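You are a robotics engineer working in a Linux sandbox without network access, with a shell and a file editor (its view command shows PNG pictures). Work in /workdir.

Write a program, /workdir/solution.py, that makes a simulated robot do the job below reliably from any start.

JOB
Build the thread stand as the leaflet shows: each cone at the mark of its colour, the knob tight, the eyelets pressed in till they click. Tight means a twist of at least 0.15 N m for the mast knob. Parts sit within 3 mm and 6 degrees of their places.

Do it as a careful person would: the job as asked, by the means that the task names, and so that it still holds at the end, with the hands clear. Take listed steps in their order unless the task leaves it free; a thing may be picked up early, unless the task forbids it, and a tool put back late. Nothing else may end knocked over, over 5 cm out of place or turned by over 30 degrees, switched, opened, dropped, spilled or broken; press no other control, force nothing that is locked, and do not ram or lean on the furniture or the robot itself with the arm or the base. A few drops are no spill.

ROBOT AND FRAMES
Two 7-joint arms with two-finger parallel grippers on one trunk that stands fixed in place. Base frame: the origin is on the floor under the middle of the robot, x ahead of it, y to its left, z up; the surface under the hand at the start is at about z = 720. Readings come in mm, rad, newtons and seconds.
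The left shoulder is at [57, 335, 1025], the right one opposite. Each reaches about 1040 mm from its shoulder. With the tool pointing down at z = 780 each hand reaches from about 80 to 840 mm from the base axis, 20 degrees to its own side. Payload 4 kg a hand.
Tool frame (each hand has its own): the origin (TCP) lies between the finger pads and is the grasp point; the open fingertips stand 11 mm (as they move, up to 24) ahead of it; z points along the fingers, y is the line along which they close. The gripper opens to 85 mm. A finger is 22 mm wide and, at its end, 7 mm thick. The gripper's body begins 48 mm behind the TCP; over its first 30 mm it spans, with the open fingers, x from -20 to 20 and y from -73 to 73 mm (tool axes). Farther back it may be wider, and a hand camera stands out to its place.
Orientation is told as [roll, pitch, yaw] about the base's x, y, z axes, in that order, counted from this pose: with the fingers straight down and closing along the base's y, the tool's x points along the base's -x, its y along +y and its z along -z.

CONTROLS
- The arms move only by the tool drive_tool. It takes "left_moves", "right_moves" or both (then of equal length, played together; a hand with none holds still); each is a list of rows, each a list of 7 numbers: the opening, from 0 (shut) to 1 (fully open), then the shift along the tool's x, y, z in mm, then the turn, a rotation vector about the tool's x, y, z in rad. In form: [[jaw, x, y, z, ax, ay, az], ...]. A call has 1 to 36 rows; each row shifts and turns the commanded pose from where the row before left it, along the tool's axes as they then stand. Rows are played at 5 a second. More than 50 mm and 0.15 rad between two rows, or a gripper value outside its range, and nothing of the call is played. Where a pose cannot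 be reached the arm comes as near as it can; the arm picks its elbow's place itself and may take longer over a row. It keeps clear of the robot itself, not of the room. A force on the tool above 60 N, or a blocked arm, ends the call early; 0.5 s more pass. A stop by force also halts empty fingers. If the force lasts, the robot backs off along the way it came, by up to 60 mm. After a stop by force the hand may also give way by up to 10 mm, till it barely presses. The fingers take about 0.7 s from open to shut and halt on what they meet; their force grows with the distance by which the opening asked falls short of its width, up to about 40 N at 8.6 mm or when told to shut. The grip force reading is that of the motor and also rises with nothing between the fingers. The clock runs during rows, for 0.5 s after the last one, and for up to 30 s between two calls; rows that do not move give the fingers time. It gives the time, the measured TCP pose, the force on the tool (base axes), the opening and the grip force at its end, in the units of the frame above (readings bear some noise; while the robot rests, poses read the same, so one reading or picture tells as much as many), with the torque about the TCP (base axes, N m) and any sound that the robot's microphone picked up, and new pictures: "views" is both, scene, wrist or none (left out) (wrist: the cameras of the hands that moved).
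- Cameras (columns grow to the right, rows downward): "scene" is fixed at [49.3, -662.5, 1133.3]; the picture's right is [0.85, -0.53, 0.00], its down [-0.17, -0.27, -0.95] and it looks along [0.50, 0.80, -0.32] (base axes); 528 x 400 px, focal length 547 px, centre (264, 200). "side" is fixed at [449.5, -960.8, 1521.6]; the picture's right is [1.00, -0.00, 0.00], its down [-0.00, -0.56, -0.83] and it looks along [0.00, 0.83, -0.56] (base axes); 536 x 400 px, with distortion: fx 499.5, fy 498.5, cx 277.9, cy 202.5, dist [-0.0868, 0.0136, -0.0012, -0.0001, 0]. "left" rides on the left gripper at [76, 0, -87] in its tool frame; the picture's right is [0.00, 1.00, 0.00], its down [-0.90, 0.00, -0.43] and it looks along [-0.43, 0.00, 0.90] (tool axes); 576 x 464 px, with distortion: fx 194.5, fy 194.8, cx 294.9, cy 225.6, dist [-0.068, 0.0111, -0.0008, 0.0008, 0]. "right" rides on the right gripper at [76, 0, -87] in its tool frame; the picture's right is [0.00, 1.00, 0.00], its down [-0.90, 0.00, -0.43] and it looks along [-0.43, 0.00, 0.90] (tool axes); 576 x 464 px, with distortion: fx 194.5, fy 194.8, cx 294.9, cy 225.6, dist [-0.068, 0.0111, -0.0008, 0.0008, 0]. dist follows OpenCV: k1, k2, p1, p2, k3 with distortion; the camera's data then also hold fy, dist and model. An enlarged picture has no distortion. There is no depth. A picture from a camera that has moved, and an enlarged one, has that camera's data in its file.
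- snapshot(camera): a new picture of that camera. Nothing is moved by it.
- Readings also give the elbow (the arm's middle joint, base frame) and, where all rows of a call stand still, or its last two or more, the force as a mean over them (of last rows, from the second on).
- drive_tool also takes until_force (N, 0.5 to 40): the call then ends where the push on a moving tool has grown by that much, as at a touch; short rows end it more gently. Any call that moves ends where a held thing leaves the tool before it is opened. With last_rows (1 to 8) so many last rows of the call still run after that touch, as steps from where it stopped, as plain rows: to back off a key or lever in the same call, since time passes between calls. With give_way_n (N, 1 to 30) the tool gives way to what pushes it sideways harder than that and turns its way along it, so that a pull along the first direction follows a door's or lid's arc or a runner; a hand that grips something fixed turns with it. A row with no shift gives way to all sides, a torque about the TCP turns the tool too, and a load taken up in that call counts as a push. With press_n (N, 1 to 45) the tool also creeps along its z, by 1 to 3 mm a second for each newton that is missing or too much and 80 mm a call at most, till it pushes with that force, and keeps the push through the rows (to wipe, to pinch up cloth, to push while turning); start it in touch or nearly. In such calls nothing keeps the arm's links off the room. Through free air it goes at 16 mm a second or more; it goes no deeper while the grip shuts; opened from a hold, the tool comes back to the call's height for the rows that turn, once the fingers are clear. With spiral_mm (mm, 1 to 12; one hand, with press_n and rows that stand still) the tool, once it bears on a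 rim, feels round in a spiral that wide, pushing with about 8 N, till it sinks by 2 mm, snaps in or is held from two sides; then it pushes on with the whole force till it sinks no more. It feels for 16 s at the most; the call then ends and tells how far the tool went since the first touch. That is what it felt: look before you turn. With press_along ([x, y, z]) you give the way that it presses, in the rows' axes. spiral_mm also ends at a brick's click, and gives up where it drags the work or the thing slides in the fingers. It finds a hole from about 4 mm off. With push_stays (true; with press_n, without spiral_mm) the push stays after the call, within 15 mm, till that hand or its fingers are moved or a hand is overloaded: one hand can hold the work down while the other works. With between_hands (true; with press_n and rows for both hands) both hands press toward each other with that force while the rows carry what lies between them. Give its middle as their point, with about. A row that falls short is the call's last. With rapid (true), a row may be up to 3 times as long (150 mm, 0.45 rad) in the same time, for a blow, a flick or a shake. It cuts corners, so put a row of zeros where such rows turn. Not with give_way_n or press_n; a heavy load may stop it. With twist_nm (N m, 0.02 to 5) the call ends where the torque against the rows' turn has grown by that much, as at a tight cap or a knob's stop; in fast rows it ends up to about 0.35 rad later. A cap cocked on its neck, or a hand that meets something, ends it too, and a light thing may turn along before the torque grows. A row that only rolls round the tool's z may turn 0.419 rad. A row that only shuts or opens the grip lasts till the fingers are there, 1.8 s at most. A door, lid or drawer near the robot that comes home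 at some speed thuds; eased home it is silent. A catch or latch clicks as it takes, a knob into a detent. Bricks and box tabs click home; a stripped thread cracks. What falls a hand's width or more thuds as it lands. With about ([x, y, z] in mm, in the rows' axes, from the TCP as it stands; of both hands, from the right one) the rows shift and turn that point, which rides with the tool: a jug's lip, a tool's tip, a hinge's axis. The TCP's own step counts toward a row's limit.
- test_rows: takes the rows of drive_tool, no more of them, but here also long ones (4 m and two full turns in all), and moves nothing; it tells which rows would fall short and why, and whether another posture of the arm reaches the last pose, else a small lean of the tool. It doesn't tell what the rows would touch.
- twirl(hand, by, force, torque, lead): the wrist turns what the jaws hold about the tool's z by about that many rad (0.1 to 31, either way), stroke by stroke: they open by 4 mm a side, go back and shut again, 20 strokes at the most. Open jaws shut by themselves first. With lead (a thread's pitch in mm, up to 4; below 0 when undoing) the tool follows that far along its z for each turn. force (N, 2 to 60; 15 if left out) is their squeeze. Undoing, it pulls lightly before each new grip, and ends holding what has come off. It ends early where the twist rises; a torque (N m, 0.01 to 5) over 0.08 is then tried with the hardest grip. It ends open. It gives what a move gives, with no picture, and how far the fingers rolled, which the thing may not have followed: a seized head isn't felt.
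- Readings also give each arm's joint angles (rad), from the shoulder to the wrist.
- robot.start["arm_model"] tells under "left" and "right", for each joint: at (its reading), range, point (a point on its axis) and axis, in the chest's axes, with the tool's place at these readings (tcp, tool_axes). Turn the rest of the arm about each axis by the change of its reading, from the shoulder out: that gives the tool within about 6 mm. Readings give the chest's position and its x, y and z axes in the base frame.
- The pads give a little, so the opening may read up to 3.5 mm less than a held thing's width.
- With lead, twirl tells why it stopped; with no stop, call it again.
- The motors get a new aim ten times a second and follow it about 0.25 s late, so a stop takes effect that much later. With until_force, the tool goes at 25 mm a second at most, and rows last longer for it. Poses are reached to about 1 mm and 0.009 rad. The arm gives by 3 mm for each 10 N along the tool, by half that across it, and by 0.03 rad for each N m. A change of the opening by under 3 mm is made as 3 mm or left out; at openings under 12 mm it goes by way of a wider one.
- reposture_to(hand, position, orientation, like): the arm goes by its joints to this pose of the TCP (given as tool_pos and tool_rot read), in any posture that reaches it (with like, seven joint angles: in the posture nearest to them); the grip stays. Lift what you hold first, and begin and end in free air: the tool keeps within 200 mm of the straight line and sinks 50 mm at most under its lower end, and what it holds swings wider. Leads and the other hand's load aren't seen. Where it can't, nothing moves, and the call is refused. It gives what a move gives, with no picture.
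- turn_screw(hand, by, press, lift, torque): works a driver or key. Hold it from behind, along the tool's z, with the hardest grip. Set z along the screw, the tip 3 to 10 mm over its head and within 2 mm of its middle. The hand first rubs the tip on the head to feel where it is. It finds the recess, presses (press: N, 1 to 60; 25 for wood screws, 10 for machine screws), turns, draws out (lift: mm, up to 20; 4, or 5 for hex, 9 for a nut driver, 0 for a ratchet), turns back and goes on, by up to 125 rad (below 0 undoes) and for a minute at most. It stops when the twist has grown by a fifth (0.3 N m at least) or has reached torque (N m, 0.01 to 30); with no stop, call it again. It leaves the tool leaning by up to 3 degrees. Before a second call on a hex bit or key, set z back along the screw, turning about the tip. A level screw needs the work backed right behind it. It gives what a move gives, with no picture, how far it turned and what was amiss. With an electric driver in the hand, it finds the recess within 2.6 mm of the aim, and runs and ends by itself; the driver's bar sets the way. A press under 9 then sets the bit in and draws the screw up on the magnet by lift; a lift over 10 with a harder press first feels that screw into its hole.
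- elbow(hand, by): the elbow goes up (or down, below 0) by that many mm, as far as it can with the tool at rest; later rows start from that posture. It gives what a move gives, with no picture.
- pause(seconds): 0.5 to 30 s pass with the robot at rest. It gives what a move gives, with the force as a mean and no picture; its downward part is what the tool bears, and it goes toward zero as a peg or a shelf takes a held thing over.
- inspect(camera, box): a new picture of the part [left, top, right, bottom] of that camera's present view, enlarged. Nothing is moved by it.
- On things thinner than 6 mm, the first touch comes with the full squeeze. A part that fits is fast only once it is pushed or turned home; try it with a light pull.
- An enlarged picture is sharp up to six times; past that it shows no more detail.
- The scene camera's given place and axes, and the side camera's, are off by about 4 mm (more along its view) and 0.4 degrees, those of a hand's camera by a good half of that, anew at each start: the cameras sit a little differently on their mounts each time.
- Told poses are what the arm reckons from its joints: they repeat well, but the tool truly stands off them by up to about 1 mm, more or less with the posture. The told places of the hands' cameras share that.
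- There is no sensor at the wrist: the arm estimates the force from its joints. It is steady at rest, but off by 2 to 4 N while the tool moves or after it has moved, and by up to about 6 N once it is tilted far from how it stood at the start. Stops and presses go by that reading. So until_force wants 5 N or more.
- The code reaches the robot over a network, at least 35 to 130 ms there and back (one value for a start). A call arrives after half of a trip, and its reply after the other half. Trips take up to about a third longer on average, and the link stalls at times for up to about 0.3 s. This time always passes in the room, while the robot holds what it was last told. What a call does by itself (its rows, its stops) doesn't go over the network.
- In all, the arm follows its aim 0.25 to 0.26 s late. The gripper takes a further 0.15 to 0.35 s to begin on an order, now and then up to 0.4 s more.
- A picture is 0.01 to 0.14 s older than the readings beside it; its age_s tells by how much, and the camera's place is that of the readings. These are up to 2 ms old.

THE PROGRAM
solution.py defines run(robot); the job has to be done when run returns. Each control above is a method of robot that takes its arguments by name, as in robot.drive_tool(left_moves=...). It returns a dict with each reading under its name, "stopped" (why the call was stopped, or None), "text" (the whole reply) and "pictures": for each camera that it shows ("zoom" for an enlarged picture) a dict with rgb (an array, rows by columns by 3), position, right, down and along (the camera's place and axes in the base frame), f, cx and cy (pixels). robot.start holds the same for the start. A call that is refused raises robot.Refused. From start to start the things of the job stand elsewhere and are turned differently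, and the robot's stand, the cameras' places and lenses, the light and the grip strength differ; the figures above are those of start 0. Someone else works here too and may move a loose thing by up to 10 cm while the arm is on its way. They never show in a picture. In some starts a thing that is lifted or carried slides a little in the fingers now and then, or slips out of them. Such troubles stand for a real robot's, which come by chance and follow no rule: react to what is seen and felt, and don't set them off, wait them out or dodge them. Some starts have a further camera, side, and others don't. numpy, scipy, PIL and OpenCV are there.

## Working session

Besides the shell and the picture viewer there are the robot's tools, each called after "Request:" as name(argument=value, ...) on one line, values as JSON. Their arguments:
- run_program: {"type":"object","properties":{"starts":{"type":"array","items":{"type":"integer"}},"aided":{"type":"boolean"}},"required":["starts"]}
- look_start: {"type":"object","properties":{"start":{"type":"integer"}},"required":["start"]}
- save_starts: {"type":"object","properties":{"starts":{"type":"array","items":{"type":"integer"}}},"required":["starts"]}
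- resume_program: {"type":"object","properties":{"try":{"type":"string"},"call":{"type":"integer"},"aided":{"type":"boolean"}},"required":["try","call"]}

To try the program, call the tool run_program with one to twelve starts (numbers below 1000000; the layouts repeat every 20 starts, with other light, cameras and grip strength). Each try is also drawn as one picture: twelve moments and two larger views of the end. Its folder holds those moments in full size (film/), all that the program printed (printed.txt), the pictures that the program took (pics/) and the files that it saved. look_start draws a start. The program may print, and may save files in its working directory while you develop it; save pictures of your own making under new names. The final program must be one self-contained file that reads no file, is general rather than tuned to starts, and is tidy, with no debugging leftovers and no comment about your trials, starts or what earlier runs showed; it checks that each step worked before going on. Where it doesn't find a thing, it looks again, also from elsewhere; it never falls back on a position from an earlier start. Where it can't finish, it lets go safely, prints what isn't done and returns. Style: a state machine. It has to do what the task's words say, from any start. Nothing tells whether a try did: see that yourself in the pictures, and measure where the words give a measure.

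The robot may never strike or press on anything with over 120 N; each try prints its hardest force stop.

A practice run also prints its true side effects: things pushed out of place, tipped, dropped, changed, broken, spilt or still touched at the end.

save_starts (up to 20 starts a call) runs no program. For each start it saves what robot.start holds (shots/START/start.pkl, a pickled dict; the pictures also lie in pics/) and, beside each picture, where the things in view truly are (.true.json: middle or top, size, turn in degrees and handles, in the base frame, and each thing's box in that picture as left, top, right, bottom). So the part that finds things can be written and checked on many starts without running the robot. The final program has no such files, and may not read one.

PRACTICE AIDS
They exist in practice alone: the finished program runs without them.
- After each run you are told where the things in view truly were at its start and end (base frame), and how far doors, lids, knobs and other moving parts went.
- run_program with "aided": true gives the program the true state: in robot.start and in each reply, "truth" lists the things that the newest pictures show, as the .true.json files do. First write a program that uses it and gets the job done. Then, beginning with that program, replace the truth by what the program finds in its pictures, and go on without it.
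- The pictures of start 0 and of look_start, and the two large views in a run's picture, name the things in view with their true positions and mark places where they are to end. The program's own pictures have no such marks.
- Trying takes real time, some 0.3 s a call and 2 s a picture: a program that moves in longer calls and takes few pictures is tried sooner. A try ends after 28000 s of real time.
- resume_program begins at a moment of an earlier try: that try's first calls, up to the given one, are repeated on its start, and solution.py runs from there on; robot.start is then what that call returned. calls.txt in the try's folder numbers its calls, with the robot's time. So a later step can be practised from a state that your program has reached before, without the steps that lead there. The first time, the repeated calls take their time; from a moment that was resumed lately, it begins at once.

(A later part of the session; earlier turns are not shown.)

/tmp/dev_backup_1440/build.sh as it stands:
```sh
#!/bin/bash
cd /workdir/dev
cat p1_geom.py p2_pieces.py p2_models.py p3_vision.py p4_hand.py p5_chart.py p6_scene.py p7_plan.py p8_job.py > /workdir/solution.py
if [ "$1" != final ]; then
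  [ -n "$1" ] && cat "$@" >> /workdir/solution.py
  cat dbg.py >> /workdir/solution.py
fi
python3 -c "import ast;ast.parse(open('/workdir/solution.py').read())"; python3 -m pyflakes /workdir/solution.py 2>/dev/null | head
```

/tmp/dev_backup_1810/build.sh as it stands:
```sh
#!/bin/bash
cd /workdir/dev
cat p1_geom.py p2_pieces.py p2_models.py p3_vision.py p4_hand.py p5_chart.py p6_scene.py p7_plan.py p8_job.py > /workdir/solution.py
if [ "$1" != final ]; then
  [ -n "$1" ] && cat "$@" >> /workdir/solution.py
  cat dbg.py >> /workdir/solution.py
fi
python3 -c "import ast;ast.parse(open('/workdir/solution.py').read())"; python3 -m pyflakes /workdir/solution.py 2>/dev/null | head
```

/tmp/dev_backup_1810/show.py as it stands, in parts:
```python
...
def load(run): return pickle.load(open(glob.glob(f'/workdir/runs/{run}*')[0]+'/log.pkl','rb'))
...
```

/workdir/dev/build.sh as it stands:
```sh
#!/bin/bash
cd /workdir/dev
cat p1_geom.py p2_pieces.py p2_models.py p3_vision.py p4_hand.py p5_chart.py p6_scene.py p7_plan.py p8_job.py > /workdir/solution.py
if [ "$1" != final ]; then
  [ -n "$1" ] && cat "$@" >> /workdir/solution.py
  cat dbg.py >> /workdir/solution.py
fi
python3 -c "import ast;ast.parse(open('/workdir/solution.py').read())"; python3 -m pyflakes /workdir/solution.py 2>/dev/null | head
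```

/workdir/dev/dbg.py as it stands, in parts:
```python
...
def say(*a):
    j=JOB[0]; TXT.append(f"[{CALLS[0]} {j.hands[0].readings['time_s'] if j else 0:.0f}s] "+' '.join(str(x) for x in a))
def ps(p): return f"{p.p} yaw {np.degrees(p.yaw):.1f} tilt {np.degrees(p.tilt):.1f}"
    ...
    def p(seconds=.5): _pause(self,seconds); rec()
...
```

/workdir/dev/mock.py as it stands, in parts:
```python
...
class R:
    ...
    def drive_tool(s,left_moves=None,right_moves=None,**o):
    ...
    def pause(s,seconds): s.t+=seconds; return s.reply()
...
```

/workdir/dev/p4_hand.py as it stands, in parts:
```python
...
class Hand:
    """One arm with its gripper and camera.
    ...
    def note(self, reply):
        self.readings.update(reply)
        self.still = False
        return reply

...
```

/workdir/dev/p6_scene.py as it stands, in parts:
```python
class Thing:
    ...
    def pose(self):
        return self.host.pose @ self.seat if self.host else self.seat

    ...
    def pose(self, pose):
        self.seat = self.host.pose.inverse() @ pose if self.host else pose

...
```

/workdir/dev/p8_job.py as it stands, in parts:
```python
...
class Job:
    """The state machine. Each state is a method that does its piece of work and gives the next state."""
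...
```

```bash
cd /workdir/dev; ./build.sh final; cat mock.py; cat t8.py; cat dbg.py; cat x5.py
```

```text
# kinematic mock: flow, planner and routes on the true layouts
import sys,pickle,glob,json,time
exec(open('/workdir/solution.py').read())
src=open('/workdir/dev/tools.py').read()
exec(src[src.index('def truths'):src.index('def bgr')]); exec(src[src.index('def basepose'):src.index('def ortho')]); exec(src[src.index('GUIDE_ARM='):])
np.set_printoptions(suppress=True,linewidth=200,precision=1)
MOUNT=Pose([75.6,0,-86.4],np.array([[0,1,0],[-.9028,0,-.43],[-.43,0,.9028]]).T)
class R:
    class Refused(Exception): pass
    def __init__(s,n):
        s.start=pickle.load(open(f'/workdir/shots/{n}/start.pkl','rb')); s.t=0; s.calls=0; s.pics=0; s.job=None; s.minslack=99
        s.P={h:Pose(s.start[h+'_tool_pos'],Rotation.from_euler('xyz',s.start[h+'_tool_rot']).as_matrix()@TOOL_DOWN) for h in SIDE}; s.w={h:85. for h in SIDE}
    def reply(s,stopped=None):
        s.calls+=1; r=dict(stopped=stopped,text='',time_s=s.t)
        for h in SIDE:
            r[h+'_tool_pos']=s.P[h].p; r[h+'_tool_rot']=Rotation.from_matrix(s.P[h].R@TOOL_DOWN).as_euler('xyz'); r[h+'_width']=s.w[h]; r[h+'_force']=[0,0,40]; r[h+'_ft_torque']=[0,0,.4]
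        return r
    def drive_tool(s,left_moves=None,right_moves=None,**o):
        h='left' if left_moves else 'right'; rows=left_moves or right_moves; assert len(rows)<=36
        if o.get('until_force')==9: return s.reply('force')
        for r in rows:
            r=np.array(r); pure=np.abs(r[[1,2,4,5]]).max()<1e-5
            assert np.linalg.norm(r[1:4])<=50 and np.linalg.norm(r[4:])<=(.419 if pure else .15),r
            s.P[h]=s.P[h]@Pose(r[1:4],turn(r[4:])); s.t+=.2
            if s.job: s.minslack=min(s.minslack,[x for x in s.job.hands if x.name==h][0].arm.slack(s.P[h]))
        m=s.job and s.job.move; w=rows[-1][0]*85
        s.w[h]=max(w,m.span) if m and m.hand.name==h else w; s.t+=.5
        return s.reply('twist' if 'twist_nm' in o and s.job.screwing.height<0 else None)
    def pause(s,seconds): s.t+=seconds; return s.reply()
    def reposture_to(s,hand,position,orientation,like): s.P[hand]=Pose(position,Rotation.from_euler('xyz',orientation).as_matrix()@TOOL_DOWN); s.t+=3; return s.reply()
    def pic(s,h):
        c=s.P[h]@MOUNT; s.pics+=1; s.t+=.5
        return dict(rgb=np.zeros((464,576,3),np.uint8),position=c.p,right=c.R[:,0],down=c.R[:,1],along=c.R[:,2],f=194,cx=290,cy=228)
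    def snapshot(s,camera): return dict(pictures={camera:s.pic(camera)})
    def inspect(s,camera,box): return dict(pictures={'zoom':s.pic(camera)})
def fit(views,model,pose,*a,**k): return pose,1.
def setup(job,n):
    sc=job.scene; b=basepose(n); sc.base=sc.add(base_kind(THREADS),b); T=truths(n); job.uncalibrated=[]
    sc.add(LEAFLET,Pose(b.p+(105,0,0))); sc.room=Thing(ROOM,Pose((b.p[0]+10,0,720)))
    lm,um=[[truepose(t) for t in T if t['name']==k][0] for k in('lower mast','threaded mast')]; y=np.arctan2(*(um.p-lm.p)[1::-1])
    sc.rack=sc.add(RACK,Pose.upright(vec(*lm.p[:2],720)-111.5*heading(y),y))
    for k,p in RACK_PLACES: sc.add(k,sc.rack.pose@Pose(p),sc.rack)
    for t in T:
        k=KINDS.get(t['name'])
        if k and k not in(EYELET,LOWER_MAST,UPPER_MAST):
            p=truepose(t); p.p[2]=720; sc.add(k,p)
    job.steps=leaflet_steps(sc.base,THREADS,GUIDE_ARM); return job.choose
def main(n,hook=None,verbose=False):
    r=R(n); job=Job(r); r.job=job; job.find_base=lambda: setup(job,n); out=[]; t0=time.time(); worst=[0,'']
    hook and hook(job,r,out)
    ap=job.approach; at=job.after_trouble
    def approach():
        m=job.move; l=[round(np.degrees(np.pi-(p@m.grasp).tilt)) for p in(m.thing.pose,m.target)]
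        out.append(m.thing.kind.name[:3]+m.hand.name[0].upper()+(f'{l}' if any(l) else '')+('' if m.host else 'T')); return ap()
    def after(t): out.append(f'!{t}!'); return at(t)
    job.approach=approach; job.after_trouble=after
    for name in 'choose carry approach review'.split():
        def w(f,name=name):
            def g():
                t=time.time()
                try: return f()
                finally:
                    if time.time()-t>worst[0]: worst[:]=round(time.time()-t,1),name
            return g
        setattr(job,name,w(getattr(job,name)))
    job.run(); print(n,' '.join(out),f'sim {r.t:.0f} calls {r.calls} pics {r.pics} slack {r.minslack:.0f} cpu {time.time()-t0:.0f}',worst,flush=True)
if __name__=='__main__':
    for n in sys.argv[1:]: main(int(n))
# random lying parts: how many can be brought upright
import sys
src=open('/workdir/dev/mock.py').read().split("if __name__")[0]; exec(src)
import collections
def trial(n,seed):
    rng=np.random.default_rng(seed); r=R(n); job=Job(r); r.job=job; setup(job,n); sc=job.scene
    for h in job.hands: h.follow([h.rest])
    k=[0,3,6,7,9,10,11,12,13,14][seed%10]; k=k or 8
    for s in job.steps[:k]:
        t=next(t for t in sc.things if t.kind is s.kind and t not in [x.thing for x in job.steps]); t.put(s.target,s.host.thing); s.thing=t; s.done=True
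    step=job.steps[k]; kind=step.kind
    cands=[t for t in sc.things if t.kind is kind and t not in [x.thing for x in job.steps]]; th=cands[0]
    for s in job.steps[k+1:]:
        if s.kind is not kind and s.kind.is_shaped_like(kind): s.done=True
    for t in cands[1:]:
        s=Step(kind,step.host,step.seat,0); s.thing=t; s.done=True; job.steps.append(s)
    for _ in range(500):
        rest=kind.rests[rng.integers(1,len(kind.rests))]; a=rng.random()*.5
        pl=vec(*(th.middle*(1-a)+a*sc.base.pose.p)[:2],720)+vec(*rng.normal(0,50,2)); pose=Pose.upright(pl,rng.random()*6.3)@rest
        if gap(sc.solids(th),pose(kind.skin),3)>0 and sc.has_room(kind,pose,sc.solids(th)): break
    th.put(pose); p0=pose; out=[]; t0=time.time(); state=job.choose
    try:
        while not step.done:
            if state==job.approach:
                m=job.move; out.append(m.hand.name[0]+str([round(np.degrees(np.pi-(p@m.grasp).tilt)) for p in(m.thing.pose,m.target)])+('' if m.host else f'T{np.degrees(m.target.tilt):.0f}'))
                if m.host: break
            if state==job.drag:
                m=job.move; d=m.target.p-m.thing.pose.p; out.append(f'drag{np.linalg.norm(d):.0f}'); state=state(); job.missing=None
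                m.thing.put(m.thing.pose.moved(d))
            else:
                if state==job.set_down: out.append(f'pinch{job.move.span:.0f}')
                state=state(); job.missing=None
        ok=True
    except Trouble as e: out.append(str(e)); ok=False
    print('OK  ' if ok else 'FAIL',n,seed,kind.name,f"t{np.degrees(p0.tilt):.0f}",(p0(kind.corners).mean(0)[:2]-sc.base.pose.p[:2]).round(),f'gap {gap(sc.solids(th),p0(kind.skin),60):.0f}',' '.join(out),f'cpu {time.time()-t0:.0f}',flush=True)
    return job,th,p0
if __name__=='__main__':
  for seed in range(int(sys.argv[1]),int(sys.argv[2])): trial((seed*7+seed//10)%20,seed)


import pickle,traceback,time,re
np.set_printoptions(suppress=True,linewidth=200,precision=2)
STATES='wake find_base calibrate survey choose approach drag grip carry line_up insert lower try_again fasten run_down tighten press let_go check recover set_down abandon follow_base search review finish report'.split()+globals().get('MORE_STATES',[])
LOG=[]; TAG=['']; TXT=[]; JOB=[None]; CALLS=[0]; TRUE={}; TROUBLES=[]; T0=time.time()
def say(*a):
    j=JOB[0]; TXT.append(f"[{CALLS[0]} {j.hands[0].readings['time_s'] if j else 0:.0f}s] "+' '.join(str(x) for x in a))
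def ps(p): return f"{p.p} yaw {np.degrees(p.yaw):.1f} tilt {np.degrees(p.tilt):.1f}"
_view=Hand.view
def _v(self,picture):
    p=dict(picture); p['rgb']=cv2.imencode('.jpg',p['rgb'],[cv2.IMWRITE_JPEG_QUALITY,96,cv2.IMWRITE_JPEG_SAMPLING_FACTOR,cv2.IMWRITE_JPEG_SAMPLING_FACTOR_444])[1].tobytes()
    LOG.append(dict(tag=TAG[0],hand=self.name,pic=p,mount=(self.lens.mount.p,self.lens.mount.R),err=(self.lens.error.p,self.lens.error.R),width=self.opening,tool=(self.pose.p,self.pose.R),t=self.readings.get('time_s'),call=CALLS[0],fits=[]))
    v=_view(self,picture); v.index=len(LOG)-1; return v
Hand.view=_v
_fit=fit
def fit(views,model,pose,ways,reach=3.0,solids=(),lens=None):
    p,s=_fit(views,model,pose,ways,reach,solids,lens)
    if len(views)<2 or lens or TAG[0].startswith('review') or (views[0].f[0]>500 and TAG[0].startswith('search')):
        n=0
        for v in views:
            e=Edges(v,model,p,solids); n+=len(e.points)
            LOG[v.index]['fits'].append(dict(px=v.project(p(e.points)),start=(pose.p,pose.R),pose=(p.p,p.R),support=s,ways=ways,reach=reach))
        say(f"  fit v{[v.index for v in views]} sup {s:.2f} n {n} moved {p.p-pose.p} {np.degrees(turn_vector(p.R@pose.R.T)).round(1)}")
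    return p,s
_spot=Scene.spot
def _sp(self,chart,kind,poses,*a,**k):
    r=_spot(self,chart,kind,poses,*a,**k)
    if r and r[0][0]>(.5 if kind.name in('base','rack') else .3): say('  spot',kind.name,[f"{m:.2f}@{p.p.round()}t{np.degrees(p.tilt):.0f}" for m,p in r[:4]])
    return r
Scene.spot=_sp
_note=Hand.note
def _n(self,reply):
    if reply['stopped']: say('  STOP',reply['stopped'][:110],'F',reply[self.name+'_force'],'at',reply[self.name+'_tool_pos'])
    for m in re.findall(r'(?im)^.*(?:sound|click|thud|crack|fell short|falls short).*$',reply['text']): say('  HEARD',m[:200])
    return _note(self,reply)
Hand.note=_n
_settle=Hand.settle; _pause=Hand.pause
def _s(self,tool,point=(0,0,0),within=.5):
    E=[]
    def rec():
        c=self.seen.inverse()@tool; E.append(f"{(tool(point)-self.seen(point)).round(1)}{np.linalg.norm(turn_vector(c.R))*1000:.0f}")
    def p(seconds=.5): _pause(self,seconds); rec()
    self.pause=p
    try: _settle(self,tool,point,within)
    finally: del self.pause; E and say('  settle',len(E),E[-1])
def _p(self,seconds=.5):
    _pause(self,seconds)
    if TAG[0].split(':')[0] in('tighten','press'):
        m=JOB[0].move; say('  F',self.force,'T',self.torque,f"h {m.height:.1f} w {self.opening:.1f}")
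Hand.settle=_s; Hand.pause=_p
_go=Hand.go
def _g(self,poses,step=45.0):
    try: _go(self,poses,step)
    except Trouble:
        g=poses[-1]; say('  SHORT at',ps(self.pose),'for',ps(g),'d',round(self.pose.distance(g),1),'J',self.reading('joint angles'),f'slack {self.arm.slack(g):.0f} wind {np.degrees(self.arm.winding(g)):.0f}','lean',g.R[:,2]); raise
Hand.go=_g
_after=Job.after_trouble
def _a(self,t):
    say('TROUBLE',type(t).__name__,str(t)[:200]); TROUBLES.append(f"{CALLS[0]}:{TAG[0]}:{str(t)[:34]}"); return _after(self,t)
Job.after_trouble=_a
SAVED={}; SAVE_AT=('choose','search','review','approach')
def kinds_by_name(job):
    K={k.name:k for k in [PAD,HOLDER,*CONES.values(),LOWER_MAST,COUPLER,UPPER_MAST,KNOB,EYELET,RACK,LEAFLET]}
    K['base']=base_kind(job.colours); K['guide arm']=guide_arm_kind(job.colours); return K
def pr(p): return (p.p.tolist(),p.R.tolist())
def dump(job,name):
    sc=job.scene; T=sc.things; ix=lambda t: T.index(t) if t in T else None
    return dict(call=CALLS[0],state='choose' if name=='approach' else name,colours=job.colours,things=[(t.kind.name,pr(t.seat),ix(t.host)) for t in T],base=ix(sc.base),rack=ix(sc.rack),
      room=pr(sc.room.pose),steps=[ix(s.thing) for s in job.steps],done=[s.done for s in job.steps],missing=ix(job.missing),
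      step=job.steps.index(job.step) if job.step else None,
      hands={h.name:dict(mount=pr(h.lens.mount),err=pr(h.lens.error),aim=pr(h.aim),jaw=h.jaw) for h in job.hands},
      start={k:job.robot.start[k] for k in ('arm_model','chest position','chest axes')})
def restore(job,S):
    sc=job.scene; job.colours=S['colours']; K=kinds_by_name(job); job.uncalibrated=[]
    for n,p,h in S['things']: sc.add(K[n],Pose(*p))
    for t,(n,p,h) in zip(sc.things,S['things']): t.host=None if h is None else sc.things[h]
    sc.base,sc.rack,sc.room=sc.things[S['base']],sc.things[S['rack']],Thing(ROOM,Pose(*S['room']))
    job.steps=leaflet_steps(sc.base,job.colours,K['guide arm'])
    for s,i,d in zip(job.steps,S['steps'],S.get('done') or [i is not None for i in S['steps']]): s.thing=None if i is None else sc.things[i]; s.done=d
    job.missing=None if S.get('missing') is None else sc.things[S['missing']]; job.step=None if S['step'] is None else job.steps[S['step']]
    for h in job.hands:
        d=S['hands'][h.name]; h.lens.mount=Pose(*d['mount']); h.lens.error=Pose(*d['err']); h.jaw=d['jaw']
        if d['aim']: h.aim=Pose(*d['aim'])
    return getattr(job,globals().get('RESUME_STATE') or S['state'])
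RESUME=globals().get('RESUME')
if RESUME: CALLS[0]=RESUME['call']; Job.wake=lambda self: restore(self,RESUME)
def truth(r):
    T=r.get('truth') if isinstance(r,dict) else None
    if isinstance(T,dict): T=T.get('things')
    for t in T or []:
        key=(t['name'],*t['centre'],t.get('tilt'))
        old=TRUE.setdefault(t['name'],[])
        if not any(np.linalg.norm(np.subtract(t['centre'],c))<2.5 for c in old):
            old.append(t['centre'])
            if JOB[0] and JOB[0].steps: say('  TRUE',t['name'],t['centre'],'tilt',t.get('tilt'),'yaw',t.get('yaw'),t.get('foot_top_z'))
class Counted:
    def __init__(s,r): s.r=r; s.start={**(RESUME['start'] if RESUME else {}),**r.start}; s.Refused=r.Refused; truth(r.start)
    def __getattr__(s,n):
        f=getattr(s.r,n)
        def g(**k):
            CALLS[0]+=1; r=f(**k); truth(r); return r
        return g
def flush():
    pickle.dump(SAVED,open('saved.pkl','wb')); open('log.txt','w').write('\n'.join(TXT)+'\n')
def _wrap(name):
    f=getattr(Job,name)
    def g(self,*a,**k):
        JOB[0]=self; TAG[0]=name+(':'+self.step.kind.name if self.step else '')
        extra=''; m=self.move
        if name in('carry','insert','let_go','fasten','try_again','lower'):
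            h=m.hand; extra=f"w {h.opening:.1f} F {h.force} hold {h.hold.p}"
            if name in('let_go','fasten','try_again','lower'): extra+=' inseat '+ps(m.target.inverse()@h.held)
        if name in('run_down','tighten'): extra=f"angle {self.screwing.angle:.2f} in {self.screwing.first:.2f}..{self.screwing.last:.2f} h {self.screwing.height:.2f} T {m.hand.torque} F {m.hand.force} j7 {m.hand.reading('joint angles')[6]}"
        if name=='approach': extra=f"{m.hand.name} {ps(m.thing.pose@m.grasp)} -> {ps(m.target@m.grasp)}"
        if name=='choose' and m is not None: extra='local '+ps(m.thing.seat)
        say(TAG[0],extra)
        if name in SAVE_AT and CALLS[0] not in SAVED: SAVED[CALLS[0]]=dump(self,name)
        t=time.process_time()
        try: return f(self,*a,**k)
        finally:
            if time.process_time()-t>6: say(f'  cpu {time.process_time()-t:.0f}')
    g.__name__=name; setattr(Job,name,g)
for _k in STATES:
    if hasattr(Job,_k): _wrap(_k)
_run=run
def run(robot):
    try: _run(Counted(robot))
    except BaseException as e:
        say(traceback.format_exc()); print('EXC',repr(e)[:200],TAG[0])
    finally:
        print(f'{time.time()-T0:.0f}s real',TROUBLES[:6],len(TROUBLES))
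        pickle.dump(LOG,open('log.pkl','wb')); flush()

# drop experiment
_leaflet=leaflet_steps
def leaflet_steps(base,colours,guide_arm):
    S=_leaflet(base,colours,guide_arm); foot=S[0].host
    order=globals().get('ORDER') or [6,3,9,10,13,14,11,7,4,15,12]
    S=[S[i] for i in order]
    for s in S:
        s.dropped=False; s.mine=None
        if s.host is not foot: s.host=foot; s.seat=Pose((SOCKET_X,0,130))
    return S
_carry=Job.carry; _approach=Job.approach; RNG=[]; RESULT=[]
def _c(self):
    step,move=self.step,self.move; hand=move.hand
    if step.dropped or not move.host: return _carry(self)
    step.dropped=True
    if not RNG: RNG.append(np.random.default_rng(int(self.scene.base.pose.p[0]*100)))
    rng=RNG[0]; step.mine=move.thing
    hand.rise(20.0)
    place=self.scene.free_places(move.thing,move.thing.middle)[rng.integers(3)]+vec(*rng.normal(0,15,2))
    here=hand.aim; yaw=here.yaw; lean=deg(rng.uniform(25,40))*(-1 if (here.R[:,0]@heading(hand.arm.bearing(place)))<0 else 1)
    goal=Pose.tool(vec(*place[:2],TABLE+step.kind.grip+rng.uniform(40,80)),yaw)@Pose(R=turn((0,lean,0)))
    if strain(hand,goal,20,40,[])<np.inf: self.travel(hand,goal)
    hand.pause()
    say('  DROP',step.kind.name,ps(hand.held))
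    hand.jaw=min(1,(step.kind.width+20)/85); hand.load=None
    hand.play([np.zeros(6)]); hand.pause(2)
    raise Dropped('test drop')
Job.carry=_c
def _ap(self):
    step,move=self.step,self.move
    if step.dropped and move.host:
        h=move.hand; t=move.thing; tool=t.pose@move.grasp
        r=_approach(self)
        if r!=self.grip: return r
        say('  UPRIGHT',step.kind.name,ps(t.pose),'troubles',step.troubles,'detours',step.detours); RESULT.append(f'{step.kind.name}:{step.troubles}/{step.detours}')
        step.done=True; step.thing=t; return self.choose
    return _approach(self)
Job.approach=_ap
_choose=Job.choose; _parts=Job.parts_for
Job.parts_for=lambda self,step: [step.mine] if step.mine else _parts(self,step)
def _ch(self):
    step=next((s for s in self.steps if not s.done),None)
    if step is None: print(RESULT); return self.finish
    if step.troubles>=4:
        say('  FAILED',step.kind.name); RESULT.append(f'{step.kind.name}:FAILED'); step.done=True; step.thing=step.mine; self.missing=None; return self.choose
    every=self.steps; self.steps=[s for s in every if s.done or s is step]
    try: return _choose(self)
    finally: self.steps=every
Job.choose=_ch
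```

```bash
cd /workdir/dev; (time python3 mock.py 0 1 2 3 4 5 6 7 8 9 > /tmp/mockA.txt 2>&1) 2> /tmp/tA.txt & (cd /workdir/dev; python3 mock.py 10 11 12 13 14 15 16 17 18 19 > /tmp/mockB.txt 2>&1) ; wait; cat /tmp/mockA.txt /tmp/mockB.txt | cut -c1-200 | tail -60; cat /tmp/tA.txt
```

```text
The thread stand is built.
0 padL padL padL[16, 16] conR conL[8, 8] conR[24, 24] yelL redL bluL lowR couR thrL guiL knoR[0, 2] eyeR[0, 4] eyeL[0, 4] eyeL[0, 4] sim 704 calls 384 pics 102 slack 1 cpu 13 [2.5, 'choose']
The thread stand is built.
1 padR padL padR conR conR conL yelR redL bluL lowR couR thrR guiR[8, 8] knoR[0, 2] eyeR[0, 4] eyeR[0, 4] eyeR[0, 4] sim 706 calls 384 pics 102 slack 1 cpu 13 [2.5, 'choose']
The thread stand is built.
2 padR padL padL[16, 16] conR conR conR[8, 8] yelR redL bluL lowR couR thrR guiL knoR[0, 2] eyeR[0, 4] eyeR[0, 4] eyeR[0, 4] sim 666 calls 380 pics 102 slack 1 cpu 12 [2.2, 'choose']
The thread stand is built.
3 padL padL[16, 16] padL[16, 16] conR conR conL yelL redL bluL lowR couR thrR guiR knoR[0, 2] eyeL[0, 4] eyeR[0, 4] eyeL[0, 4] sim 688 calls 380 pics 102 slack 8 cpu 15 [2.7, 'choose']
The thread stand is built.
4 padR padL padL conR conR conR[16, 16] yelL redL bluL lowR couR thrR guiR knoR[0, 2] eyeR[0, 4] eyeR[0, 4] eyeR[0, 4] sim 696 calls 382 pics 102 slack 23 cpu 12 [2.1, 'choose']
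The thread stand is built.
5 padL padR padL[16, 16] conR conR conR yelL redL[24, 24] bluL lowR couR thrR guiL knoR[0, 2] eyeR[0, 4] eyeR[0, 4] eyeL[0, 4] sim 705 calls 384 pics 102 slack 1 cpu 14 [3.0, 'choose']
The thread stand is built.
6 padL padL padL conR conR conL yelL redL bluL lowL couR thrL guiL[8, 8] knoR[8, 10] eyeR[0, 4] eyeL[0, 4] eyeL[0, 4] sim 758 calls 401 pics 102 slack -2 cpu 14 [2.7, 'choose']
The thread stand is built.
7 padL padL[16, 16] padL[16, 16] conR conR conR yelL redL bluL lowR couR thrR guiR[8, 8] knoR[0, 2] eyeR[0, 4] eyeR[0, 4] eyeL[0, 4] sim 660 calls 377 pics 102 slack 15 cpu 14 [2.5, 'choose']
The thread stand is built.
8 padL padL padL[16, 16] conL conR conR[16, 16] yelL redL bluL lowR couR thrR guiR knoR[0, 2] eyeR[0, 4] eyeR[0, 4] eyeR[0, 4] sim 664 calls 377 pics 102 slack 28 cpu 12 [2.4, 'choose']
The thread stand is built.
9 padL padL padL conL conR conR yelL redL bluL lowR couR thrL guiL knoR[0, 2] eyeR[0, 4] eyeR[0, 4] eyeL[0, 4] sim 678 calls 379 pics 102 slack -0 cpu 14 [2.5, 'choose']
The thread stand is built.
10 padL padL padL conR conR conR[8, 8] yelL redL bluL lowL[8, 8] couR[16, 16] thrL[16, 16] guiL[8, 8] knoRT knoL[8, 10] eyeR[0, 4] eyeR[8, 11] eyeL[0, 4] sim 775 calls 409 pics 105 slack -0 cpu 15 [3.
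The thread stand is built.
11 padR padR padL[16, 16] conR conR conR[8, 8] yelR redL bluL lowR couR thrR guiL knoR[0, 2] eyeR[0, 4] eyeR[0, 4] eyeR[0, 4] sim 679 calls 383 pics 102 slack 2 cpu 15 [2.8, 'choose']
The thread stand is built.
12 padL padL padL[16, 16] conR conL conL yelL redL bluL lowL couL thrL[8, 8] guiL knoR[16, 17] eyeR[0, 4] eyeL[0, 4] eyeL[0, 4] sim 744 calls 409 pics 102 slack -1 cpu 11 [2.4, 'choose']
The thread stand is built.
13 padR padL padL conR conR conR yelR redL bluR lowR couR thrR guiR knoR[0, 2] eyeR[0, 4] eyeR[0, 4] eyeR[0, 4] sim 686 calls 381 pics 102 slack 1 cpu 10 [2.0, 'choose']
The thread stand is built.
14 padL padL padL conL conR conR[8, 8] yelL redL bluL lowR couR thrR guiR knoR[0, 2] eyeR[0, 4] eyeR[0, 4] eyeR[0, 4] sim 668 calls 378 pics 102 slack 29 cpu 13 [2.3, 'choose']
The thread stand is built.
15 padL padL padL conR conL conL yelL redL bluL lowL[8, 8] couL thrL[16, 16] guiL[8, 8] knoL[8, 10] eyeL[0, 4] eyeL[0, 4] eyeL[0, 4] sim 715 calls 388 pics 102 slack 0 cpu 10 [2.0, 'choose']
The thread stand is built.
16 padL padL padL[16, 16] conR conR conL yelL redL bluL lowR couR thrR guiR knoR[16, 15] eyeR[0, 4] eyeR[0, 4] eyeR[0, 4] sim 740 calls 404 pics 102 slack -2 cpu 12 [2.5, 'choose']
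The thread stand is built.
17 padL padL padL[16, 16] conR conR conR[8, 8] yelL redL bluL lowR couR thrR guiL[8, 8] knoR[0, 2] eyeR[0, 4] eyeR[0, 4] eyeR[0, 4] sim 686 calls 381 pics 102 slack 13 cpu 13 [2.3, 'choose']
The thread stand is built.
18 padL padL padL[16, 16] conR conR conR yelL redL bluL lowR couR thrR guiR knoR[0, 2] eyeR[0, 4] eyeR[0, 4] eyeR[0, 4] sim 655 calls 376 pics 102 slack 1 cpu 12 [2.4, 'choose']
The thread stand is built.
19 padL padL padL[16, 16] conR conL conR[8, 8] yelL redL bluL lowR couR thrR guiR knoR[0, 2] eyeR[0, 4] eyeR[0, 4] eyeR[0, 4] sim 681 calls 381 pics 102 slack 26 cpu 13 [2.8, 'choose']

real	2m12.256s
user	2m8.240s
sys	0m0.474s
```

```bash
cd /workdir/dev; ./build.sh final; cp ../solution.py /tmp/sol_t8.py; sed 's#/workdir/solution.py#/tmp/sol_t8.py#' mock.py > /tmp/mock_t8.py; sed 's#/workdir/dev/mock.py#/tmp/mock_t8.py#' t8.py > /tmp/t8_copy.py; nohup nice python3 /tmp/t8_copy.py 0 100 > /tmp/t8_all.txt 2>&1 &
```

```text
(no output)
```

Request:
run_program(starts=[300,323,350,362])

```text
start 300: the program ran to its end; ended at 1076 s after 658 calls; force stops 0; side effects: none; picture: runs/021_start300/film.png
truly, at the start (base frame, mm): thread stand base middle [490.0, 108.0, 762.0], turned -95.0 degrees; rubber pad middle [341.0, 389.0, 724.0], turned 94.0 degrees; cone holder middle [356.0, -166.0, 740.0], turned -139.0 degrees; blue thread cone middle [445.0, 383.0, 774.0], turned -111.0 degrees; rubber pad middle [363.0, 288.0, 724.0], turned -96.0 degrees; cone holder middle [252.0, 234.0, 740.0], turned 179.0 degrees; red thread cone middle [535.0, 371.0, 774.0], turned -94.0 degrees; rubber pad middle [255.0, 331.0, 724.0], turned 74.0 degrees; cone holder middle [697.0, -138.0, 740.0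], turned -81.0 degrees; yellow thread cone middle [485.0, 288.0, 774.0], turned -107.0 degrees; lower mast middle [476.0, -90.0, 787.0], turned -94.0 degrees; mast coupler middle [355.0, -22.0, 752.0], turned 27.0 degrees; threaded mast middle [522.0, -93.0, 798.0], turned -94.0 degrees; guide arm middle [344.0, 130.0, 730.0], turned 78.0 degrees; mast knob middle [434.0, -202.0, 727.0], turned 111.0 degrees; thread eyelet middle [365.0, -82.0, 752.0], turned -94.0 degrees
truly, at the end (base frame, mm): thread stand base middle [490.0, 108.0, 762.0], turned -95.0 degrees; rubber pad middle [479.0, 109.0, 738.0], turned 59.0 degrees; cone holder middle [472.0, 31.0, 763.0], turned -129.0 degrees; blue thread cone middle [486.0, 187.0, 797.0], turned -131.0 degrees; rubber pad middle [472.0, 31.0, 738.0], turned -131.0 degrees; cone holder middle [485.0, 186.0, 763.0], turned 54.0 degrees; red thread cone middle [479.0, 109.0, 797.0], turned -98.0 degrees; rubber pad middle [485.0, 186.0, 738.0], turned 32.0 degrees; yellow thread cone middle [471.0, 31.0, 797.0], turned -142.0 degrees; lower mast middle [532.0, 104.0, 794.0], turned -95.0 degrees; mast coupler middle [531.0, 104.0, 856.0], turned 85.0 degrees; threaded mast middle [528.0, 104.0, 929.0], turned -95.0 degrees; guide arm middle [499.0, 106.0, 977.0], turned -95.0 degrees; mast knob middle [525.0, 104.0, 995.0], turned 110.0 degrees; thread eyelet middle [465.0, 31.0, 976.0], turned -95.0 degrees; thread eyelet middle [479.0, 186.0, 977.0], turned -66.0 degrees
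The thread stand is built.

start 323: the program ran to its end; ended at 1145 s after 655 calls; force stops 0; side effects: none; picture: runs/021_start323/film.png
truly, at the start (base frame, mm): thread stand base middle [498.0, 72.0, 762.0], turned -90.0 degrees; rubber pad middle [292.0, 322.0, 724.0], turned -120.0 degrees; cone holder middle [499.0, -202.0, 740.0], turned 109.0 degrees; blue thread cone middle [384.0, 227.0, 774.0], turned -109.0 degrees; rubber pad middle [248.0, 120.0, 724.0], turned -38.0 degrees; cone holder middle [565.0, -245.0, 740.0], turned 68.0 degrees; red thread cone middle [646.0, 343.0, 774.0], turned 115.0 degrees; rubber pad middle [280.0, 234.0, 724.0], turned -2.0 degrees; cone holder middle [276.0, -252.0, 740.0], turned -68.0 degrees; yellow thread cone middle [498.0, 269.0, 774.0], turned -113.0 degrees; lower mast middle [469.0, -105.0, 787.0], turned -95.0 degrees; mast coupler middle [459.0, -267.0, 752.0], turned -135.0 degrees; threaded mast middle [515.0, -109.0, 798.0], turned -95.0 degrees; guide arm middle [354.0, 75.0, 730.0], turned -98.0 degrees; mast knob middle [639.0, -197.0, 727.0], turned 47.0 degrees; thread eyelet middle [357.0, -95.0, 752.0], turned -95.0 degrees
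truly, at the end (base frame, mm): thread stand base middle [498.0, 72.0, 762.0], turned -90.0 degrees; rubber pad middle [487.0, 150.0, 738.0], turned -135.0 degrees; cone holder middle [487.0, 72.0, 763.0], turned -129.0 degrees; blue thread cone middle [486.0, 151.0, 797.0], turned -109.0 degrees; rubber pad middle [487.0, -5.0, 738.0], turned -22.0 degrees; cone holder middle [488.0, -6.0, 763.0], turned 99.0 degrees; red thread cone middle [486.0, 72.0, 797.0], turned 85.0 degrees; rubber pad middle [486.0, 72.0, 738.0], turned -47.0 degrees; cone holder middle [486.0, 151.0, 763.0], turned 82.0 degrees; yellow thread cone middle [488.0, -5.0, 797.0], turned -142.0 degrees; lower mast middle [540.0, 73.0, 794.0], turned -90.0 degrees; mast coupler middle [539.0, 73.0, 856.0], turned -90.0 degrees; threaded mast middle [536.0, 72.0, 929.0], turned 1.0 degrees; guide arm middle [507.0, 71.0, 977.0], turned -90.0 degrees; mast knob middle [533.0, 70.0, 995.0], turned 39.0 degrees; thread eyelet middle [480.0, 70.0, 976.0], turned -91.0 degrees
The thread stand is built.

start 350: the program ran to its end; ended at 1262 s after 745 calls; force stops 0; side effects: none; picture: runs/021_start350/film.png
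truly, at the start (base frame, mm): thread stand base middle [638.0, 70.0, 762.0], turned -90.0 degrees; rubber pad middle [487.0, 320.0, 724.0], turned -83.0 degrees; cone holder middle [640.0, -247.0, 740.0], turned -65.0 degrees; blue thread cone middle [607.0, 283.0, 774.0], turned -102.0 degrees; rubber pad middle [521.0, 201.0, 724.0], turned -56.0 degrees; cone holder middle [504.0, -236.0, 740.0], turned 133.0 degrees; red thread cone middle [717.0, 327.0, 774.0], turned -86.0 degrees; rubber pad middle [428.0, 191.0, 724.0], turned 108.0 degrees; cone holder middle [426.0, -237.0, 740.0], turned -101.0 degrees; yellow thread cone middle [701.0, 243.0, 774.0], turned -176.0 degrees; lower mast middle [606.0, -138.0, 787.0], turned -101.0 degrees; mast coupler middle [746.0, -285.0, 752.0], turned 39.0 degrees; threaded mast middle [651.0, -147.0, 798.0], turned -101.0 degrees; guide arm middle [503.0, 30.0, 730.0], turned -88.0 degrees; mast knob middle [759.0, -221.0, 727.0], turned -52.0 degrees; thread eyelet middle [496.0, -118.0, 752.0], turned -101.0 degrees
truly, at the end (base frame, mm): thread stand base middle [638.0, 70.0, 762.0], turned -90.0 degrees; rubber pad middle [627.0, 148.0, 738.0], turned -99.0 degrees; cone holder middle [628.0, 70.0, 763.0], turned -35.0 degrees; blue thread cone middle [627.0, 148.0, 797.0], turned -117.0 degrees; rubber pad middle [627.0, -8.0, 738.0], turned -72.0 degrees; cone holder middle [627.0, 148.0, 763.0], turned 164.0 degrees; red thread cone middle [627.0, 70.0, 797.0], turned -116.0 degrees; rubber pad middle [627.0, 70.0, 738.0], turned 107.0 degrees; cone holder middle [628.0, -8.0, 763.0], turned -86.0 degrees; yellow thread cone middle [627.0, -8.0, 797.0], turned 154.0 degrees; lower mast middle [681.0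, 70.0, 794.0], turned -90.0 degrees; mast coupler middle [680.0, 70.0, 856.0], turned 90.0 degrees; threaded mast middle [677.0, 69.0, 929.0], turned -90.0 degrees; guide arm middle [648.0, 68.0, 977.0], turned -90.0 degrees; mast knob middle [674.0, 68.0, 995.0], turned -4.0 degrees; thread eyelet middle [621.0, 147.0, 977.0], turned -77.0 degrees
The thread stand is built.

start 362: the program ran to its end; ended at 1175 s after 697 calls; force stops 0; side effects: none; picture: runs/021_start362/film.png
truly, at the start (base frame, mm): thread stand base middle [495.0, -74.0, 762.0], turned -88.0 degrees; rubber pad middle [336.0, 178.0, 724.0], turned 177.0 degrees; cone holder middle [299.0, -353.0, 740.0], turned -132.0 degrees; blue thread cone middle [438.0, 163.0, 774.0], turned -110.0 degrees; rubber pad middle [332.0, 72.0, 724.0], turned 126.0 degrees; cone holder middle [274.0, -156.0, 740.0], turned -126.0 degrees; red thread cone middle [531.0, 177.0, 774.0], turned -93.0 degrees; rubber pad middle [253.0, 167.0, 724.0], turned 23.0 degrees; cone holder middle [303.0, -275.0, 740.0], turned -94.0 degrees; yellow thread cone middle [549.0, 99.0, 774.0], turned -89.0 degrees; lower mast middle [502.0, -300.0, 787.0], turned -104.0 degrees; mast coupler middle [371.0, -213.0, 752.0], turned -115.0 degrees; threaded mast middle [547.0, -311.0, 798.0], turned -104.0 degrees; guide arm middle [362.0, -82.0, 730.0], turned -91.0 degrees; mast knob middle [580.0, -400.0, 727.0], turned 26.0 degrees; thread eyelet middle [393.0, -274.0, 752.0], turned -104.0 degrees
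truly, at the end (base frame, mm): thread stand base middle [495.0, -74.0, 762.0], turned -88.0 degrees; rubber pad middle [484.0, -74.0, 738.0], turned 165.0 degrees; cone holder middle [482.0, 4.0, 763.0], turned -99.0 degrees; blue thread cone middle [483.0, 4.0, 797.0], turned -124.0 degrees; rubber pad middle [487.0, -152.0, 738.0], turned 98.0 degrees; cone holder middle [487.0, -153.0, 763.0], turned -137.0 degrees; red thread cone middle [485.0, -73.0, 797.0], turned -121.0 degrees; rubber pad middle [482.0, 4.0, 738.0], turned 25.0 degrees; cone holder middle [484.0, -74.0, 763.0], turned -79.0 degrees; yellow thread cone middle [487.0, -153.0, 797.0], turned -86.0 degrees; lower mast middle [538.0, -73.0, 794.0], turned 92.0 degrees; mast coupler middle [537.0, -73.0, 856.0], turned -88.0 degrees; threaded mast middle [534.0, -72.0, 929.0], turned -88.0 degrees; guide arm middle [505.0, -72.0, 977.0], turned -88.0 degrees; mast knob middle [531.0, -71.0, 995.0], turned 30.0 degrees; thread eyelet middle [481.0, -151.0, 977.0], turned -88.0 degrees
The thread stand is built.
```

```bash
cp /workdir/solution.py /workdir/dev/old/final_021.py; cd /workdir; grep -c OK /tmp/t8_all.txt; grep FAIL /tmp/t8_all.txt; for s in 300 323 350 362; do ls runs/021_start$s | tr '\n' ' '; echo; grep -n -i -E "stop|left the|thud|click" runs/021_start$s/calls.txt | cut -c1-160 | head -8; done; head -5 runs/021_start350/calls.txt | cut -c1-300
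```

```text
99
FAIL 9 69 eyelet t90 [ -25. -128.] gap 1 the eyelet cannot be reached cpu 16
calls.txt film film.png pics printed.txt solution.py 
calls.txt film film.png pics printed.txt solution.py 
calls.txt film film.png pics printed.txt solution.py 
calls.txt film film.png pics printed.txt solution.py 
1 0.1 s snapshot
2 0.2 s snapshot
3 3.3 s drive_tool
4 8.0 s reposture_to
5 10.3 s drive_tool
```

View /workdir/runs/021_start350/film.png

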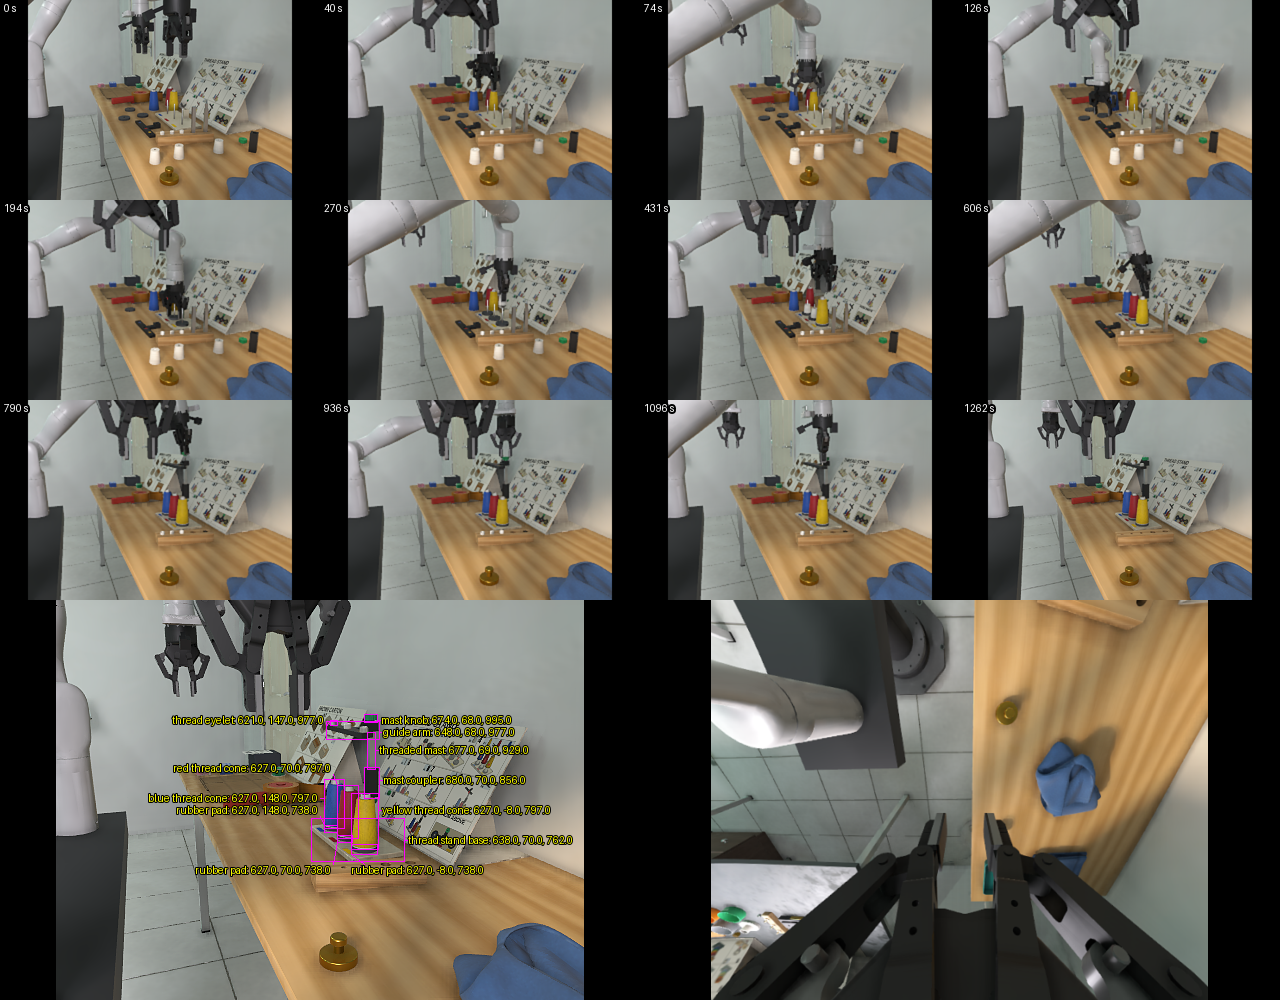

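```bash
cd /workdir/dev; cat > x7.py <<'EOF'

# drop experiment in the real flow: the jaw opens at a random row after the lift
RNG=[]; FUSE=[None]; DROPPED=[]; CHANCE=globals().get('CHANCE',0.55)
_grip=Job.grip; _rise=Hand.rise; _play=Hand.play
def _r(self,height):
    job=JOB[0]
    if self.load and TAG[0].startswith('grip'):
        if not RNG: RNG.append(np.random.default_rng(int(job.scene.base.pose.p[0]*100)))
        FUSE[0]=None
        if not getattr(job.step,'tested',False) and job.move.host:
            job.step.tested=True
            if RNG[0].random()<CHANCE: FUSE[0]=int(RNG[0].integers(5,23))
    return _rise(self,height)
Hand.rise=_r
def _pl(self,rows,**options):
    if self.load is None or FUSE[0] is None: return _play(self,rows,**options)
    if not TAG[0].startswith(('grip','carry')): FUSE[0]=None; return _play(self,rows,**options)
    if FUSE[0]>=len(rows): FUSE[0]-=len(rows); return _play(self,rows,**options)
    k,FUSE[0]=FUSE[0],None; wide=min(1,(self.span+9)/85)
    rows=(list(rows)+[np.zeros(6)]*4)[:k+4]
    moves=[[self.jaw if i<k else wide,*map(float,r)] for i,r in enumerate(rows)]
    reply=self.note(self.robot.drive_tool(**{f"{self.name}_moves":moves}))
    say('  DROP',self.load.kind.name,'row',k,ps(self.held),reply['stopped']); DROPPED.append(self.load.kind.name)
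    self.note(self.robot.pause(seconds=1.0)); _play(self,[np.zeros(6)])
    return 'it left the tool' if self.opening<self.span-6 else say('  STILL HELD') or 'it left the tool'
Hand.play=_pl
EOF
./build.sh x7.py
```

```text
(no output)
```

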